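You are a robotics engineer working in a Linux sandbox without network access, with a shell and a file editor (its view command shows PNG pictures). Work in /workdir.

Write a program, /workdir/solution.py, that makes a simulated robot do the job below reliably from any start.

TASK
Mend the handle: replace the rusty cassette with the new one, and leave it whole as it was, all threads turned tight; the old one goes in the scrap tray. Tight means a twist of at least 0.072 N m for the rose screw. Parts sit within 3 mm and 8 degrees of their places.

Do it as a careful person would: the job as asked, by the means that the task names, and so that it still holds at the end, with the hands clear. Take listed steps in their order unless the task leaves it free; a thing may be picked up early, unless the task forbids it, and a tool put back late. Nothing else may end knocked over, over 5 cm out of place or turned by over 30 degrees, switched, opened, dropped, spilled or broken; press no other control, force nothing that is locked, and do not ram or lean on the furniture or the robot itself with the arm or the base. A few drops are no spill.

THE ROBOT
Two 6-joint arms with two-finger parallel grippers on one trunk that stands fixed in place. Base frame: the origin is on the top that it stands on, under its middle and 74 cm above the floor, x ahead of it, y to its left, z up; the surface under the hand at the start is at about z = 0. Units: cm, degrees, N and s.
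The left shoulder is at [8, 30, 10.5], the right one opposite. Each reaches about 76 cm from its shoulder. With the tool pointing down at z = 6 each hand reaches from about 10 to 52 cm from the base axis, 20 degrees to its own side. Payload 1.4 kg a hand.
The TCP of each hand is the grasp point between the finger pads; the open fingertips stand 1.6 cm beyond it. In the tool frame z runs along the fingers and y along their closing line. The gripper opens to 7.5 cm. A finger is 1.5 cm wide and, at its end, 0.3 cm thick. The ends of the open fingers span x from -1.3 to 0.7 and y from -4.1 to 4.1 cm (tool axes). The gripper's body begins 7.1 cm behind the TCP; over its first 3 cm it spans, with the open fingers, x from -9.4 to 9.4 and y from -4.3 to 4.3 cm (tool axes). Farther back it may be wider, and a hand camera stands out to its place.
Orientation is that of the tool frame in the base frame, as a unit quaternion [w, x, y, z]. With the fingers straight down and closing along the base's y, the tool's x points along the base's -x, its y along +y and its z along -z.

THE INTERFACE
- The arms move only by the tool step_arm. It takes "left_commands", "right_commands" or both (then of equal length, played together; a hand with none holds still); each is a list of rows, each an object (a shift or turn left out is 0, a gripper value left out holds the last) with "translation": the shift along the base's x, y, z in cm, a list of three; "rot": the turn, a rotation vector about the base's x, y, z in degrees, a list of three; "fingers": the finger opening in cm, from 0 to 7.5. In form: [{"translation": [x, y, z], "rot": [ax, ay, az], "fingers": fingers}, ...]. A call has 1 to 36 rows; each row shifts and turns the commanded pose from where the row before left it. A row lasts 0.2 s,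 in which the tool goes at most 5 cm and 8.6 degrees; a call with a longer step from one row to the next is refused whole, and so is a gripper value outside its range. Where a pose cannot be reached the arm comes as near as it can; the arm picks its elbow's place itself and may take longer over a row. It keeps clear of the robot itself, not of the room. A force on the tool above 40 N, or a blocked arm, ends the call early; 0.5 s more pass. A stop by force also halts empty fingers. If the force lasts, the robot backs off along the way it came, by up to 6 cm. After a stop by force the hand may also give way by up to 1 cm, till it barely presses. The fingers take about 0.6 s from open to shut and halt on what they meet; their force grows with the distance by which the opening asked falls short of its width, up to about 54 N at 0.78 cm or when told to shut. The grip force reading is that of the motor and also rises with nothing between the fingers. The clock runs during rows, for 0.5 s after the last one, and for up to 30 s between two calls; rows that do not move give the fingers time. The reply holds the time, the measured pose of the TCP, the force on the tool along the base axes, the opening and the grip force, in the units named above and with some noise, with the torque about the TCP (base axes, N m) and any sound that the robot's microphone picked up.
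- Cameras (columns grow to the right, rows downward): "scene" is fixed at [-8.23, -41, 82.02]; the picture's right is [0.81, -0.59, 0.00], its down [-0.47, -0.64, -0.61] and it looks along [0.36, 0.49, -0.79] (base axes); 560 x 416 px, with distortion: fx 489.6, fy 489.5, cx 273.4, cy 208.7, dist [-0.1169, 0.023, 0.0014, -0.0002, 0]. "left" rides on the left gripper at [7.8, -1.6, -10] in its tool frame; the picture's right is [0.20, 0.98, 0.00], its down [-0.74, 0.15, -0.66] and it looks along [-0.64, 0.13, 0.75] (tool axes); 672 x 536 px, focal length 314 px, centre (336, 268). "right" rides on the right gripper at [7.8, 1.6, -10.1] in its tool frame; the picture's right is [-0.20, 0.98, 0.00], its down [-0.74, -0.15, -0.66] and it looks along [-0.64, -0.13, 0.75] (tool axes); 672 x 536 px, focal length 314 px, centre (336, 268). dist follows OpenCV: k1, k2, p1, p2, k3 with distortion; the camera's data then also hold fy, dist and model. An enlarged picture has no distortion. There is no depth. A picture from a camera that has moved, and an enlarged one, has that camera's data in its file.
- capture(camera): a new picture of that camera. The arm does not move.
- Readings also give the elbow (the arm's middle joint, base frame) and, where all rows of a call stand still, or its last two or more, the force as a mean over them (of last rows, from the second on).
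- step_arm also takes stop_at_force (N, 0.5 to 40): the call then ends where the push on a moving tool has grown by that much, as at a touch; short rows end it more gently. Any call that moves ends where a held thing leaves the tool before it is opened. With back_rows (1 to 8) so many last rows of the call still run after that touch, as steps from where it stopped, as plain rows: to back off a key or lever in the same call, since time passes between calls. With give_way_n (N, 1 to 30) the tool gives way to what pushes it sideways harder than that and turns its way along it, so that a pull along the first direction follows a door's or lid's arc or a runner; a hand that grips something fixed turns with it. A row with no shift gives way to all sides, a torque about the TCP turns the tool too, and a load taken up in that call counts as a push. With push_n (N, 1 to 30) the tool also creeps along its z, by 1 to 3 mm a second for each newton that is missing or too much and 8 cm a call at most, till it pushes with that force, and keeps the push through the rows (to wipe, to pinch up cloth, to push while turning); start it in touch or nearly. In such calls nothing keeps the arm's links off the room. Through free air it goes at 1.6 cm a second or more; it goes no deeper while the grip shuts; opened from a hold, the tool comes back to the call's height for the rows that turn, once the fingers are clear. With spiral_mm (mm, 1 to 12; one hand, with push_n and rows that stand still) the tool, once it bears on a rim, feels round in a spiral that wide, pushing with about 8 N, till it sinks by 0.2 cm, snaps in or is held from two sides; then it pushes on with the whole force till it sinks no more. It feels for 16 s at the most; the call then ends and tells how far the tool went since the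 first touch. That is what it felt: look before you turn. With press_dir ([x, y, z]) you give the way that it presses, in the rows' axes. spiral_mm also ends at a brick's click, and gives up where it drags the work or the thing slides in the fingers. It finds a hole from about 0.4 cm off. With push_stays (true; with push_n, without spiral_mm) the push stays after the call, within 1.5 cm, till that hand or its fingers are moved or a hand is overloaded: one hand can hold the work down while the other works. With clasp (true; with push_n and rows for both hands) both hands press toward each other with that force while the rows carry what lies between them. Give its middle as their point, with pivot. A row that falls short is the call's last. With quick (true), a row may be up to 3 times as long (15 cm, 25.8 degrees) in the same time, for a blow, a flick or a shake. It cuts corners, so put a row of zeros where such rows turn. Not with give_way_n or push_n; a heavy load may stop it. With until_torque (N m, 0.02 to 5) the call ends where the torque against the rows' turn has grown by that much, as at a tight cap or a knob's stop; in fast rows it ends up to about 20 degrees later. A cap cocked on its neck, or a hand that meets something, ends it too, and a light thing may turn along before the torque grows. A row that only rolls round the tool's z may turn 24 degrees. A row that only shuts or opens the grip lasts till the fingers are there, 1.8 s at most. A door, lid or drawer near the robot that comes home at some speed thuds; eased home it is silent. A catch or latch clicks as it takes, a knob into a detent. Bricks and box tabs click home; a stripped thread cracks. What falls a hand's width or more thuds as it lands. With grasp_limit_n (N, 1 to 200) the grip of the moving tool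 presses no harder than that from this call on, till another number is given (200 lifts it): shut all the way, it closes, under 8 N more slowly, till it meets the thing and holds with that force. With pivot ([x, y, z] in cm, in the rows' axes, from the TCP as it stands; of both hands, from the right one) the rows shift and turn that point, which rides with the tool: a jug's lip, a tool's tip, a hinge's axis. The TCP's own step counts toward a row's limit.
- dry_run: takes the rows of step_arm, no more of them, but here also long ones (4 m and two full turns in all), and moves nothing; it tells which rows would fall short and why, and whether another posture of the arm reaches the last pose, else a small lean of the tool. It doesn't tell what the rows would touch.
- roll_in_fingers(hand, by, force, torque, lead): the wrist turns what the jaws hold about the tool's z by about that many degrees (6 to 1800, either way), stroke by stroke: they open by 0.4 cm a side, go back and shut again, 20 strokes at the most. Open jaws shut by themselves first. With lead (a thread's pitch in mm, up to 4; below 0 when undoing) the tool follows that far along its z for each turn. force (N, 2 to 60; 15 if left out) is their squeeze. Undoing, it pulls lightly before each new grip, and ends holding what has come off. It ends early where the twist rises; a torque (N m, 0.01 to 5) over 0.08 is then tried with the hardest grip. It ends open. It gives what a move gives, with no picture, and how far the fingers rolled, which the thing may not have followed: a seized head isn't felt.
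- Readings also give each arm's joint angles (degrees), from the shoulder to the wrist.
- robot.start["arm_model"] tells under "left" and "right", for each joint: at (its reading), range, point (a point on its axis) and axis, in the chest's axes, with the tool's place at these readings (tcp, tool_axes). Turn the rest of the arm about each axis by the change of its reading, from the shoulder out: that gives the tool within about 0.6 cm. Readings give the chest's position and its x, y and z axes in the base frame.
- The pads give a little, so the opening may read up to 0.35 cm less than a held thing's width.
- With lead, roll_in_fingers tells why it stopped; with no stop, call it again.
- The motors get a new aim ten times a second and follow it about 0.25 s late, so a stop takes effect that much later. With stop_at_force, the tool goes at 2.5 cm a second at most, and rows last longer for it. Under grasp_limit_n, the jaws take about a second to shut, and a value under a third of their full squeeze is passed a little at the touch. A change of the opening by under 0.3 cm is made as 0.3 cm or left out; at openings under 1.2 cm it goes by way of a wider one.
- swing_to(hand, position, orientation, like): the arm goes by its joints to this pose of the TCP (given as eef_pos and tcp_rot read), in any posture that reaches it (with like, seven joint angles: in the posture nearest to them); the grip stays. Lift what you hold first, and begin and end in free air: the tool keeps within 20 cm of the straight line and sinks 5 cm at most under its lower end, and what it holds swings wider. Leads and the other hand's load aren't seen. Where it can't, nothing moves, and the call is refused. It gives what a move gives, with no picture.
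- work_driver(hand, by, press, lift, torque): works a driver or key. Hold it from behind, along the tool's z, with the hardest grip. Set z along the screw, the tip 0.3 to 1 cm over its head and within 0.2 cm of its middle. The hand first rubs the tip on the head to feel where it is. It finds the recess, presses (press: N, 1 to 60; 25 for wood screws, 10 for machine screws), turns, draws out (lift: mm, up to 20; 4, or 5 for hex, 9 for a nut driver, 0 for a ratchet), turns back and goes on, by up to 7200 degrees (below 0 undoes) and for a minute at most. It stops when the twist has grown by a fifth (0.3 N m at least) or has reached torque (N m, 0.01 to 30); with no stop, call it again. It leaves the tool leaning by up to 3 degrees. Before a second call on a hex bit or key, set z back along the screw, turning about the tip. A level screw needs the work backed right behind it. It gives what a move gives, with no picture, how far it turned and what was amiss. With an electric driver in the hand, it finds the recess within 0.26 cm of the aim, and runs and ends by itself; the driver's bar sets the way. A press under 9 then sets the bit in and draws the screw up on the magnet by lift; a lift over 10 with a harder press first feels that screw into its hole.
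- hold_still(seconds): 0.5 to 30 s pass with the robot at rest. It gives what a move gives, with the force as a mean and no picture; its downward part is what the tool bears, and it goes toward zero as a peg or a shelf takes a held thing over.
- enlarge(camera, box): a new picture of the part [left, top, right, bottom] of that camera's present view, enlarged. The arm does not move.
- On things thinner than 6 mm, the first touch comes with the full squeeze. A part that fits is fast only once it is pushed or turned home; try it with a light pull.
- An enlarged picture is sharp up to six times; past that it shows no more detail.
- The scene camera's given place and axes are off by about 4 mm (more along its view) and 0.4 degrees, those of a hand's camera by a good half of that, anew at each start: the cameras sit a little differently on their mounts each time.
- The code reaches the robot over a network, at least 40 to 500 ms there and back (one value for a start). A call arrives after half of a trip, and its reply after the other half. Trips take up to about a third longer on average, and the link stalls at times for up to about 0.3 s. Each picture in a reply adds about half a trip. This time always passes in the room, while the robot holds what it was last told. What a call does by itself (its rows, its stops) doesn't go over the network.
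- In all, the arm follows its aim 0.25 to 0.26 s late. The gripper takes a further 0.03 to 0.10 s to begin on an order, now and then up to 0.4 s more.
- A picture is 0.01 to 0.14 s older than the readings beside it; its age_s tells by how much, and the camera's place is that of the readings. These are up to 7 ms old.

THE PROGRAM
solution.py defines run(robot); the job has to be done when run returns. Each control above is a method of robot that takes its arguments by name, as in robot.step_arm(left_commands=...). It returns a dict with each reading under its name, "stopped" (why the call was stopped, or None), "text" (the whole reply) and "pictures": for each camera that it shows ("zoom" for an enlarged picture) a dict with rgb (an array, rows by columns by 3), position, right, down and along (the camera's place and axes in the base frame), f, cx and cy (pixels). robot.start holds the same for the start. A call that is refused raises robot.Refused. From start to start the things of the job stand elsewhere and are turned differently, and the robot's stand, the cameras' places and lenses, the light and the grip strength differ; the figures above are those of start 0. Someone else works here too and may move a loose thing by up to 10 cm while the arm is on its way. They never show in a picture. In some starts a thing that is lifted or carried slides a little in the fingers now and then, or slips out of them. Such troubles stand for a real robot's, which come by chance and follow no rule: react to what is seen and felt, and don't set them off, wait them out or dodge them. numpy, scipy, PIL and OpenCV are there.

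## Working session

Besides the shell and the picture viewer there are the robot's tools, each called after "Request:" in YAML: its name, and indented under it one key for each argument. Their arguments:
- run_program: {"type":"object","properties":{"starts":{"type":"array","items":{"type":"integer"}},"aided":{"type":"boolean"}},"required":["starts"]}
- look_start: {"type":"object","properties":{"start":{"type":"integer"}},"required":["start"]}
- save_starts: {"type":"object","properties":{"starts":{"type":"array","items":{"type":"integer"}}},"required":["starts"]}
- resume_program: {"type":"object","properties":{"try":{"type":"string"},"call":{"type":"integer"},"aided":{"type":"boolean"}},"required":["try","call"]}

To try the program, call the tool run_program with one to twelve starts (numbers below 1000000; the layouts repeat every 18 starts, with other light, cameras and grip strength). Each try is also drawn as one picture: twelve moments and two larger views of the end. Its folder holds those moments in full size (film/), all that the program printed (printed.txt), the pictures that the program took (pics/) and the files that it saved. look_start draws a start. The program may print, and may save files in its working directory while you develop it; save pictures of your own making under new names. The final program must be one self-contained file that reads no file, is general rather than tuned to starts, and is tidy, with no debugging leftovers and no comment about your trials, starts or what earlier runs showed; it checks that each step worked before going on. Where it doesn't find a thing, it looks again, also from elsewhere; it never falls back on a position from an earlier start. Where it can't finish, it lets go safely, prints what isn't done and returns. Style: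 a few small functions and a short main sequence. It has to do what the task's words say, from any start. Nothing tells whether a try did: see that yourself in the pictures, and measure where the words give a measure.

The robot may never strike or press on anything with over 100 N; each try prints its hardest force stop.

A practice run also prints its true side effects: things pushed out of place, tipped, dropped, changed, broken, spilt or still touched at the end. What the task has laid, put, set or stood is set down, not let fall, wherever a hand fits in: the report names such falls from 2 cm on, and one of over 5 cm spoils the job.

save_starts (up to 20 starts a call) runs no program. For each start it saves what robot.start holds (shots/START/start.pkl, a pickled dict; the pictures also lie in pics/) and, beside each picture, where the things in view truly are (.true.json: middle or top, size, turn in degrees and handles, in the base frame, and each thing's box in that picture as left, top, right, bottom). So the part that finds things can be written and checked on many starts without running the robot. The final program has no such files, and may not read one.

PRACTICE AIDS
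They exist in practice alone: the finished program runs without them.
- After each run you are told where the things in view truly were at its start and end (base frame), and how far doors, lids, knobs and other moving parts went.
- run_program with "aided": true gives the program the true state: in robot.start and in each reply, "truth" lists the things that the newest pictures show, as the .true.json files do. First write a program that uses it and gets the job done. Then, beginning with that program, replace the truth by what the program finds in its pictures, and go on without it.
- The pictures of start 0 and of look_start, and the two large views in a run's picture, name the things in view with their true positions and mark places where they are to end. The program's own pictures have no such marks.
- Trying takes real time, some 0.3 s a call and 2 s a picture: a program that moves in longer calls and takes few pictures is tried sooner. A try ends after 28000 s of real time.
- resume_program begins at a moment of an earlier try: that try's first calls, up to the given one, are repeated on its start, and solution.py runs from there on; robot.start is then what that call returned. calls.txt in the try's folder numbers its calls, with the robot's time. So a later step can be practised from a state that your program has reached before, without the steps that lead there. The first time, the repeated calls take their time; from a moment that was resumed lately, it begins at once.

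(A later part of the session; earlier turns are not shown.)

View /workdir/tmp/a.png

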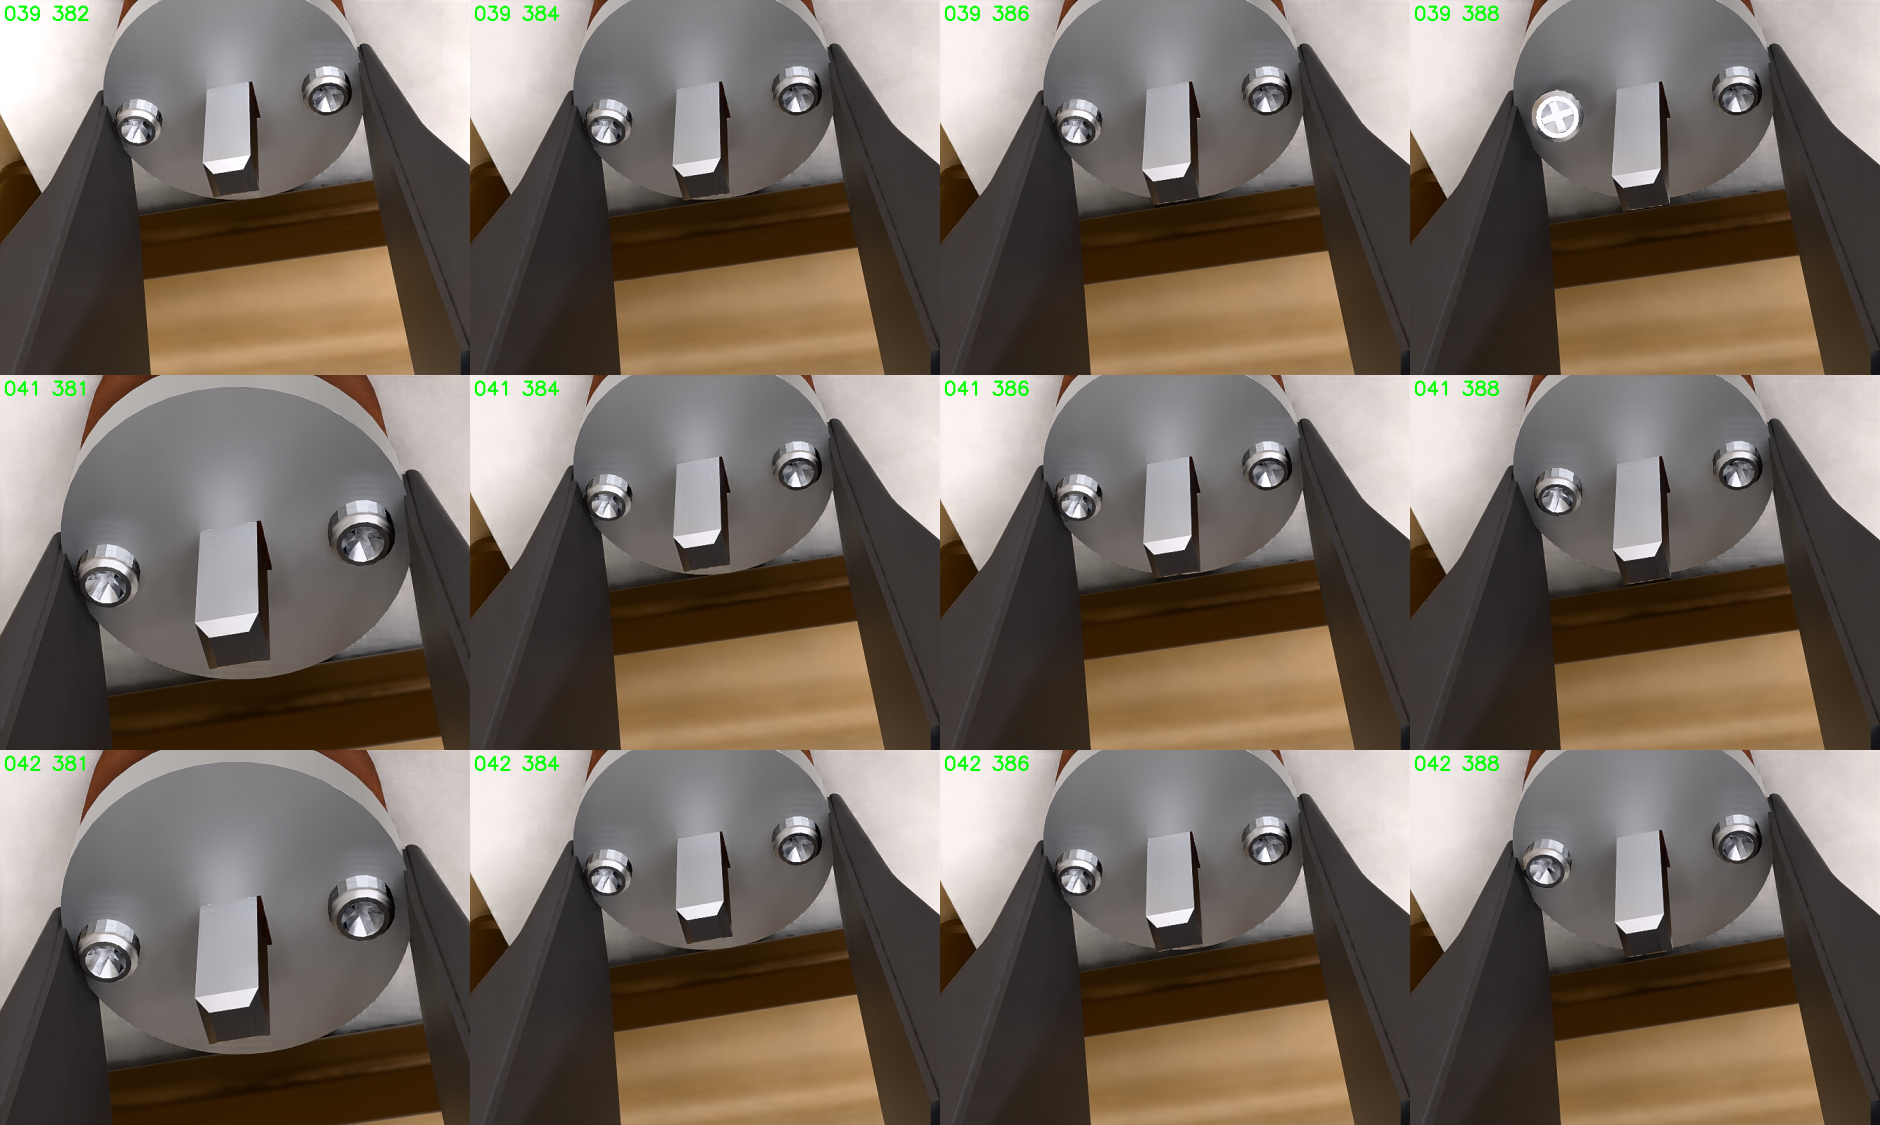

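```bash
cd /workdir; wc -l src/*.py; cat build.sh; cat src/4_job.py
```

```text
  106 src/1_geo.py
  151 src/2_see.py
  261 src/2_shape.py
  275 src/3_hand.py
  602 src/4_job.py
   73 src/dev.py
    8 src/dev_end.py
 1476 total
if [ "$1" = final ]; then cat src/[1-4]_*.py | grep -v '#DEV$' > solution.py; else cat src/[1-4]_*.py src/dev.py $@ src/dev_end.py > solution.py; fi
python3 -m py_compile solution.py
# ---------------------------------------------------------------- the things

# Table, door, latch, tabs, screw stand and spindle.
FIXED = [(np.eye(4), *solid) for solid in [
    (0, 0, 0, 0, 200, 0), (-7, 7, -6, 15, 0, DOOR_TOP), (-1.5, 1.5, -7.6, -6, 0, 3), (-9.4, 9.4, 3, 6, 0, 1),
    (7.5, 14.5, -15.5, -12.5, .3, 1.9), (-.4, .4, -.4, .4, 0, SPINDLE_TOP)]]
FINGER = np.array([[x, thick * side, z] for z, thick, back, front in [
    (1.6, .35, -.6, .6), (.4, .6, -1.5, .7), (-1, 1.1, -2.8, 1), (-2.5, 1.8, -4, 1.5), (-4, 2.5, -5, 2)]
    for x in np.linspace(back, front, 5) for side in (0, 1)])
BODY = grid(np.linspace(-4.5, 9.4, 15), np.linspace(-4.3, 4.3, 9), [-7.1])
NARROW, WIDE = 1.45, 3      # openings round a screw: between strokes, and at first
ABOVE_SCREW = PLATE_TOP + 1.3   # the fingertips' height between two strokes
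SLIPS = [pose([0, 0, out]) @ about(np.array([0, 0, 1.2]), [0, tip, 0])   # how a part may have moved in the fingers
         for out in (0, .7, 1.4) for tip in (0, -6, 6, -12, 12, -20, 20)]
SPINDLE_PLAY, HANGS = .04, 2.1  # the plate's play each way, and how far the screws' tips hang under its middle
PLAY_OPEN = 1.4             # the fingers come round a part with so much to spare


def near(A, B, period, within=.3):
    """Whether two poses are the same, to so much on the spindle and twice that elsewhere."""
    return (norm((A - B)[:3, 3]) < within * (1 if on_spindle(B) else 3)
            and abs(wrap(yaw_of(A) - yaw_of(B), period)) < (8 if on_spindle(B) else 16))


def hand_points(opening):
    finger = FINGER + [0, opening / 2, 0]
    return np.r_[finger, finger * [1, -1, 1], BODY]


def clear(points, solids, margin=.25):
    return not any(((outside(apply(inv(T), points), *box) < radius + margin) & (points[:, 2] < top + .05)).any()
                   for T, *box, radius, top in solids)


def way_out(T):
    """How far a part at T has to go straight up to be free."""
    return SPINDLE_TOP + .4 - T[2, 3] if on_spindle(T) else 3


def grasp(part, yaw, lean):
    """The tool's pose in the part's frame."""
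    return pose([0, 0, part.tip + .55 * np.sin(np.radians(lean))], down(yaw, lean)) @ pose([0, 0, -TIP])


def spots(places, z, yaws=range(0, 360, 30)):
    return [flat(x, y, z, yaw) for x, y in places for yaw in yaws]


def corners():
    """Places on the door's corners where the plate's screws hang free on both sides."""
    inward = np.sign(DOOR.mean(0) - DOOR)
    return [flat(*(corner + .56 * way), heading(way) + turn) for corner, way in zip(DOOR, inward) for turn in (0, 180)]


def retried(work):
    """Lets work on a screw begin anew from above when it fails."""
    def tries(job, *args):
        for _ in range(3):
            try:
                return work(job, *args)
            except Failed as trouble:
                print(f"A screw: {trouble}.")
                job.hand.grip(max(job.hand.width, NARROW))
                job.hand.rise(11)
        raise Failed("a screw could not be turned")
    return tries


# ---------------------------------------------------------------- the work

class Job:
    def __init__(self, robot):
        self.robot = robot
        self.hands = [Hand(robot, side) for side in ("left", "right")]
        self.hand = self.hands[1]   # the one at work
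        self.load = None        # the part that it was last to move
        self.held = None        # that part's pose in the tool's frame while it is held
        *self.parts, self.tray = handle_parts()
        self.lever, self.cover, self.plate, self.rusty, self.new = self.parts
        for part in self.parts[:4]:
            part.T = part.mounted()[0]
        self.origin = None      # of the door's frame
        self.sighted = None     # the yaw at a screw for which the hand's errors are known
        self.tried = []         # poses of the tool that something was in the way of

    # ---- hands

    def use(self, hand):
        if hand is not self.hand:
            self.hand.stand_aside()
        self.hand = hand

    def use_nearest(self, point):
        if self.held is None:
            self.use(min(self.hands, key=lambda hand: norm(point - hand.base[:2]) - 8 * (hand is self.hand)))

    def withdraw(self):
        """Sets down what is still held, lets go and takes the hand away."""
        if self.held is not None:
            with suppress(Failed):
                self.park(self.load)
        hand = self.hand
        if self.held is not None:
            hand.move(raised(hand.tool, -hand.tool[2, 3]), speed=.4, stop_at_force=8)
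        hand.grip(min(7.5, hand.width + .7))
        with suppress(Failed):
            hand.rise(TRAVEL)
            hand.stand_aside()

    def look_at(self, point, turn=0, short=2):
        """Takes the hand to where its camera looks down on the point."""
        hand = self.hand
        towards = np.r_[min(point[0], 12), point[1]] - hand.base[:2]
        spot = hand.base[:2] + unit(towards) * np.clip(norm(towards) - short, 15, 44)
        hand.travel(pose([*spot, 15], down(heading(towards) + turn, 8)))

    # ---- finding things

    def survey(self):
        """Finds the door, and lets each hand learn its errors by it."""
        scene = View(self.robot.start["pictures"]["scene"])
        self.origin = match_door(scene, grid(np.arange(15, 45, .7), np.arange(-35, 25, .7), [0], [0]))[:3, 3]
        print("door", self.origin, true_things("rose cover"))  #DEV
        for hand in self.hands:
            hand.origin = self.origin
        for hand in self.hands:
            self.use(hand)
            hand.grip(7.5)
            seen, tips = 0, [side for side in (1, -1) if not hand.sight_tip(side)]
            for turn, short in ((0, 4), (45, 2), (-45, 2), (20, 8), (-20, 0), (0, 10)):
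                self.look_at([0, 4.5], turn, short)
                seen += hand.sight_door(first=not seen)
                tips = [side for side in tips if not hand.sight_tip(side)]
                if seen >= 3 and not tips:
                    break
< truncated lines 196-358 >
...      self.held = None
            hand.grip(min(7.5, 2 * part.radius + PLAY_OPEN))
        hand.rise(11)
        if self.held is None:
            self.find(part)

    def pick(self, part, places):
        """Takes the part up, unless it turns out to lie otherwise than was planned for."""
        hand, G = self.choose_grasp(part, places)
        print("PLAN", part.name, hand.side, "yaw", round(yaw_of(part.T @ G)), "lean", round(180 - tilt_of(G)), TRUTH.get("t"), "call", TRUTH.get("n"))  #DEV
        self.use(hand)
        hand.travel(raised(part.T @ G, way_out(part.T)), fingers=min(7.5, 2 * part.radius + PLAY_OPEN))
        hand.sight_door()
        expected = part.T
        self.locate(part)
        if not near(part.T, expected, part.period, .4):
            return
        goal = part.T @ G
        hand.settle(raised(goal, min(way_out(part.T), part.height + .3)), .12)
        self.lower(goal, .3)
        hand.settle(goal)
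        hand.grip(0)
        print("   gripped", hand.width, hand.force, (inv(goal) @ hand.tool)[:3, 3])  #DEV
        self.held = inv(G)
        if not self.holds(part):
            raise Failed("it is not between the fingers")
        for force in (40, 40) if part.snaps else (15, 25):
            if hand.move(raised(goal, way_out(part.T)), speed=.8, stop_at_force=force) or not self.holds(part):
                break
        else:
            hand.move(goal, speed=.4, stop_at_force=8)
            self.held = None
            raise Stuck("it does not come off")
        print("   lifted", hand.width, hand.force, (inv(raised(goal, way_out(part.T))) @ hand.tool)[:3, 3])  #DEV
        if not self.holds(part):
            raise Failed("it has slipped out of the fingers")

    def lower(self, goal, slack, beyond=0):
        """Goes down to the goal. A stop on the way may be the joints' friction, so it tries again."""
        for force in (8, 8, 12):
            self.hand.move(raised(goal, -beyond), speed=.4, stop_at_force=force)
            print("   lowered", self.hand.force, (self.hand.tool - goal)[:3, 3], rotvec(self.hand.tool[:3, :3] @ goal[:3, :3].T))  #DEV
            if (self.hand.tool - goal)[2, 3] < slack:
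                return
        self.tried.append(goal)
        raise Failed("something is in the way down")

    def put(self, part, place):
        hand = self.hand
        print("   to", place[:3, 3], round(yaw_of(place)), "yaw", round(yaw_of(place @ inv(self.held))), TRUTH.get("t"), "call", TRUTH.get("n"))  #DEV
        hand.travel(raised(place, way_out(place) + .5) @ inv(self.held))
        hand.sight_door()
        if part is self.rusty and place[2, 3] < DOOR_TOP:
            self.check_tray()
        self.see_held(part)
        goal = place @ inv(self.held)
        if not self.holds(part) or not self.usable(hand, part, place, inv(self.held), spare=-.5):
            raise Failed("it has slid in the fingers")
        hand.settle(raised(goal, way_out(place) - .1 if on_spindle(place) else 2), .05)
        if part is self.plate and on_spindle(place):
            goal = self.lower_screws(place)
        self.lower(goal, .25 if on_spindle(place) and not part.snaps else .8, beyond=.2)
        if part.snaps and on_spindle(place):
            self.snap_home(goal)
        else:
            hand.move(raised(goal, max(0, (hand.tool - goal)[2, 3])))
        part.T, self.held = place, None
        hand.grip(min(7.5, 2 * part.radius + PLAY_OPEN))
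        hand.move(raised(goal, way_out(place)))
        self.locate(part)

    def line_up_screws(self, place):
        """The plate's pose at which its screws' tips meet their threads, and the way to push it.

        Pushed against a corner of the spindle it has no play, and a slight tilt swings the tips into line.
        """
        first, second = self.heads(self.hand.tool @ self.held, TIGHT_TOP - self.plate.seat)
        if not norm(first - second) < .5:
            raise Failed("its screws do not hang right")
        yaw = np.clip(np.degrees((first - second)[0] / np.ptp(SCREWS)), -5, 5)
        off = place[:3, :3] @ (first + second) / 2
        push = -np.sign(off) * [1, 1, 0]
        corner = push * SPINDLE_PLAY * (1 - abs(yaw) / 6)
        print("   own", first[:2], second[:2], "yaw", round(yaw, 1), "corner", corner[:2])  #DEV
        x, y, _ = np.clip(np.degrees((corner + off) / HANGS), -3, 3)
        return pose(corner) @ about(place[:3, 3] + [0, 0, .4], [-y, x, 0]) @ place @ flat(0, 0, 0, yaw), push

    def lower_screws(self, place):
        """Lowers the plate till its screws' tips are just over their threads. Gives the tool's goal."""
        hand = self.hand
        plate, push = self.line_up_screws(place)
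        goal = pose(.25 * push) @ plate @ inv(self.held)
        self.lower(raised(plate @ inv(self.held), 2.8), .3)
        for height in (2.2, 1.7, 1.2):
            self.lower(raised(goal, height), .3)
            hand.turn_to(goal)
        return goal

    def heads(self, plate, top):
        """How far each screw's head seems to be from its place in the plate, with its top at that height."""
        places = [plate @ pose([0, y, top]) for y in SCREWS]
        view = self.hand.zoom([place[:3, 3] for place in places], 1.5)
        dump("heads", self.hand, view, top=top, plate=plate)  #DEV
        return [screw_head(view, place) for place in places]

    def check_tray(self):
        """Makes sure that the tray is still under the hand."""
        expected = self.tray.T
        found = self.close_look(self.tray, [expected])
        if found is not None:
            self.tray.T = found
        elif not self.spot(self.tray):
            self.find(self.tray)
        if not near(self.tray.T, expected, 180):
            raise Failed("the tray has moved")

    def snap_home(self, goal):
        """Presses harder and harder till the part is heard to snap."""
        hand = self.hand
        hand.heard = ""
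        for depth in np.arange(1, 3, .3):
            pressed = hand.move(raised(goal, -depth), speed=.2)
            print("   pressed", hand.force, (hand.tool - goal)[:3, 3], hand.width)  #DEV
            if "snap" in hand.heard or not pressed:
                break
        hand.move(raised(hand.tool, .1))
        if "snap" not in hand.heard:
            raise Failed("it does not snap home")

    # ---- screws

    def choose_stroke(self, y):
        """Takes the hand that can turn farthest at the screw. Gives the yaws of its stroke to the left."""
        def stroke(hand):
            runs = groupby(range(-88, 89, 8), lambda yaw: hand.reaches(at_screw(y * 1.4, yaw, ABOVE_SCREW)))
            return max((list(run) for reached, run in runs if reached), key=len, default=[])

        self.use(max(self.hands, key=lambda hand: len(stroke(hand)) + 2 * (hand is self.hand)))
        yaws = stroke(self.hand)
        if len(yaws) < 4:
            raise Failed("no hand reaches the screws")
        return steps(yaws[0], yaws[-1])

    def feel_plate(self, y, yaw):
        """Lowers the fingers round the screw. Gives the height at which they touch the plate."""
        hand, self.sighted = self.hand, None
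        hand.travel(at_screw(y, yaw, SPINDLE_TOP + 1.5), fingers=WIDE)
        hand.sight_door()
        way = [hand.within_reach(at_screw(y, yaw, z)) for z in (SPINDLE_TOP + .3, 7.6)]
        hand.follow(way, speed=.5, stop_at_force=10)
        hand.settle(way[-1], .05)
        hand.move(at_screw(y, yaw, PLATE_TOP + .4), speed=.3, stop_at_force=8)
        hand.move(at_screw(y, yaw, PLATE_TOP - .5), speed=.1, stop_at_force=4)
        print("   touch", hand.force, hand.tool[:3, 3])  #DEV
        if abs(hand.tool[2, 3] - TIP - PLATE_TOP) > .3:
            raise Failed("the fingers do not come down round the screw")
        return hand.tool[2, 3] - TIP

    def stroke(self, y, yaws, z, pace=25, **options):
        """Grips the screw with the tips at height z and turns it through the yaws. Tells whether it held it."""
        hand = self.hand
        self.roll_back(y, yaws[0])
        if self.sighted != yaws[0]:
            hand.sight_door()
            hand.settle(at_screw(y, yaws[0], ABOVE_SCREW))
        rows = hand.rows([at_screw(y, yaws[0], z)], .8) + [{}, {"fingers": 0}]
        turn = [at_screw(y, yaw, z) for yaw in yaws[1:]]
        if pace > 8:
            hand.step(rows + hand.rows(turn, turn=pace) + [{}], quick=True)
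        elif hand.step(rows + [{}]):
            hand.step(hand.rows(turn, turn=pace) + [{}], **options)
        print("    ", (hand.tool - at_screw(y, 0, z))[:3, 3], round(z, 2), hand.force, hand.twist, hand.width, TRUTH["t"])  #DEV
        self.sighted = yaws[0] if .55 < hand.width < 1 else None
        return self.sighted is not None

    def roll_back(self, y, yaw):
        """Lets go and turns to the yaw, above the screw and away from the spindle."""
        hand = self.hand
        yaws, goal = steps(wrap(yaw_of(hand.tool) - 90 * np.sign(y)), yaw), at_screw(y, yaw, ABOVE_SCREW)
        rows = [{"fingers": max(hand.width, NARROW)}] + hand.rows([at_screw(y * 1.05, yaws[0], ABOVE_SCREW)]) + [{}]
        rows += hand.rows([at_screw(y * 1.4, yaw, ABOVE_SCREW) for yaw in yaws[1:]], turn=25)
        hand.step(rows + hand.rows([goal]) + [{"fingers": NARROW}], quick=True)
        print("  | back", (hand.tool - goal)[:3, 3], hand.force, end="")  #DEV
        if norm((hand.tool - goal)[:3, 3]) > .2 or abs((inv(goal) @ hand.tool)[1, 3]) > .12:
            hand.settle(goal, .1)

    def spin(self, y, yaws, level, out, turns):
        """Turns a screw that stands out by so many turns. After a missed grip it starts from square on."""
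        way, misses = np.sign(yaws[-1] - yaws[0]), 0
        while turns > 0:
            stroke = yaws[np.argmax(abs(yaws) < 52):] if out < .3 or misses else yaws
            if self.stroke(y, stroke, level + np.clip(PITCH * out, 0, .3)):
                turns, out, misses = turns - np.ptp(stroke) / 360, out + way * np.ptp(stroke) / 360, 0
            elif (misses := misses + 1) > 2:
                raise Failed("the fingers have lost the screw")

    def leave_screw(self, y, yaws):
        self.roll_back(y, square_on(yaws))
        way = [self.hand.within_reach(at_screw(y * 1.4, square_on(yaws), z)) for z in (7, 10)]
        self.hand.follow(way, stop_at_force=15)

    def stands(self, top):
        """For each screw, whether it is seen upright in its hole with its top at that height."""
        self.use_nearest(np.zeros(2))
        self.hand.travel(pose([-2, 0, 13], down(0)))
        self.hand.sight_door()
        offsets = self.heads(np.eye(4), top)
        print("HEADS", top, offsets); screws(self.hand, "truly", True)  #DEV
        return [norm(offset) < .12 for offset in offsets]

    def stand_up(self, y, shift):
        """Rights a leaning screw with a light grip, and stirs its tip down into the thread."""
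        yaws = self.choose_stroke(y)
        hand, yaw = self.hand, square_on(yaws)
        top = pose([shift, 0, 0]) @ at_screw(y, yaw, self.feel_plate(y, yaw) + .45)
        hand.settle(top, .05)
        hand.step([{"fingers": 0}, {}, {}], grasp_limit_n=6)
        print("   light grip", hand.width, hand.force, (hand.tool - top)[:3, 3]); screws(hand, "gripped")  #DEV
        circle = ring(.1, 0, count=8)
        way = np.r_[circle, circle, [[0, 0, 0]]] - np.outer(np.linspace(0, .35, 17), [0, 0, 1])
        hand.follow([pose(step) @ top for step in way], stop_at_force=10)
        print("   stirred", hand.width, hand.force, (hand.tool - top)[:3, 3]); screws(hand, "stirred")  #DEV
        hand.step([{"fingers": NARROW}, {}], grasp_limit_n=200)
        hand.grip(WIDE)
        hand.follow([hand.within_reach(at_screw(y, yaw, z)) for z in (7, 10)], stop_at_force=15)

    @retried
    def start_screws(self):
        """Sees to it that both screws stand upright in their threads."""
        for shift in (0, 0, .1, -.1, 0):
            leaning = [y for y, upright in zip(SCREWS, self.stands(LOOSE_TOP)) if not upright]
            if not leaning:
                return
            self.stand_up(leaning[0], shift)
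        raise Failed("it does not stand up")

    @retried
    def undo(self, y, turns=THREAD + 1.4):
        yaws = self.choose_stroke(y)
        print("SCREW", y, self.hand.side, yaws[0], yaws[-1], TRUTH.get("t"), "call", TRUTH.get("n"))  #DEV
        self.spin(y, yaws, self.feel_plate(y, square_on(yaws)), 0, turns)
        self.leave_screw(y, yaws)

    @retried
    def tighten(self, y):
        """Runs the screw down, and turns on till the fingers slip."""
        yaws = self.choose_stroke(y)[::-1]
        print("SCREW", y, self.hand.side, yaws[0], yaws[-1], TRUTH.get("t"), "call", TRUTH.get("n"))  #DEV
        level = self.feel_plate(y, square_on(yaws))
        self.spin(y, yaws, level, THREAD - .3, THREAD - 1)
        firm, stops = yaws[np.argmax(abs(yaws) < 52):], 0
        for _ in range(int(4 * 360 / np.ptp(firm))):
            held = self.stroke(y, firm, level + .05, pace=8, until_torque=1.6 * TIGHT)
            stops = stops + 1 if held and self.hand.stopped else 0
            if stops == 2:
                break
        else:
            raise Failed("the screw does not get tight")
        self.stroke(y, firm[:4], level + .05, pace=5)
        self.leave_screw(y, yaws)
        if not self.stands(TIGHT_TOP)[SCREWS.index(y)]:
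            raise Failed("the screw's head is not down on the plate")


def square_on(yaws):
    return np.clip(0, yaws.min() + 12, yaws.max() - 12)


def steps(a, b):
    return np.linspace(a, b, int(abs(b - a) / 24) + 2)


def at_screw(y, yaw, z):
    """The tool with its tips at height z round a screw. At yaw 0 the fingers' slim side faces the spindle."""
    return pose([0, y, z + TIP], down(90 * np.sign(y) + yaw))


def run(robot):
    robot = Spy(robot)  #DEV
    job = Job(robot)
    STATE["job"] = job  #DEV
    plan = [
        ("find the door", job.survey),
        ("find the new cassette", job.find, job.new),
        ("find the scrap tray", job.find, job.tray),
        ("pull off the lever", job.park, job.lever),
        ("pull off the cover", job.park, job.cover),
        ("undo the first screw", job.undo, SCREWS[0]),
        ("undo the second screw", job.undo, SCREWS[1]),
        ("lift off the plate", job.park, job.plate),
        ("scrap the rusty cassette", job.scrap, job.rusty),
        ("fit the new cassette", job.mount, job.new),
        ("fit the plate", job.mount, job.plate),
        ("stand the screws in their threads", job.start_screws),
        ("tighten the first screw", job.tighten, SCREWS[0]),
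        ("tighten the second screw", job.tighten, SCREWS[1]),
        ("press on the cover", job.mount, job.cover),
        ("press on the lever", job.mount, job.lever)]
    for done, (_, step, *things) in enumerate(plan):
        try:
            step(*things)
        except (Failed, robot.Refused) as trouble:
            print(f"Not done, as {trouble}: " + ", ".join(name for name, *_ in plan[done:]) + ".")
            break
    job.withdraw()
```

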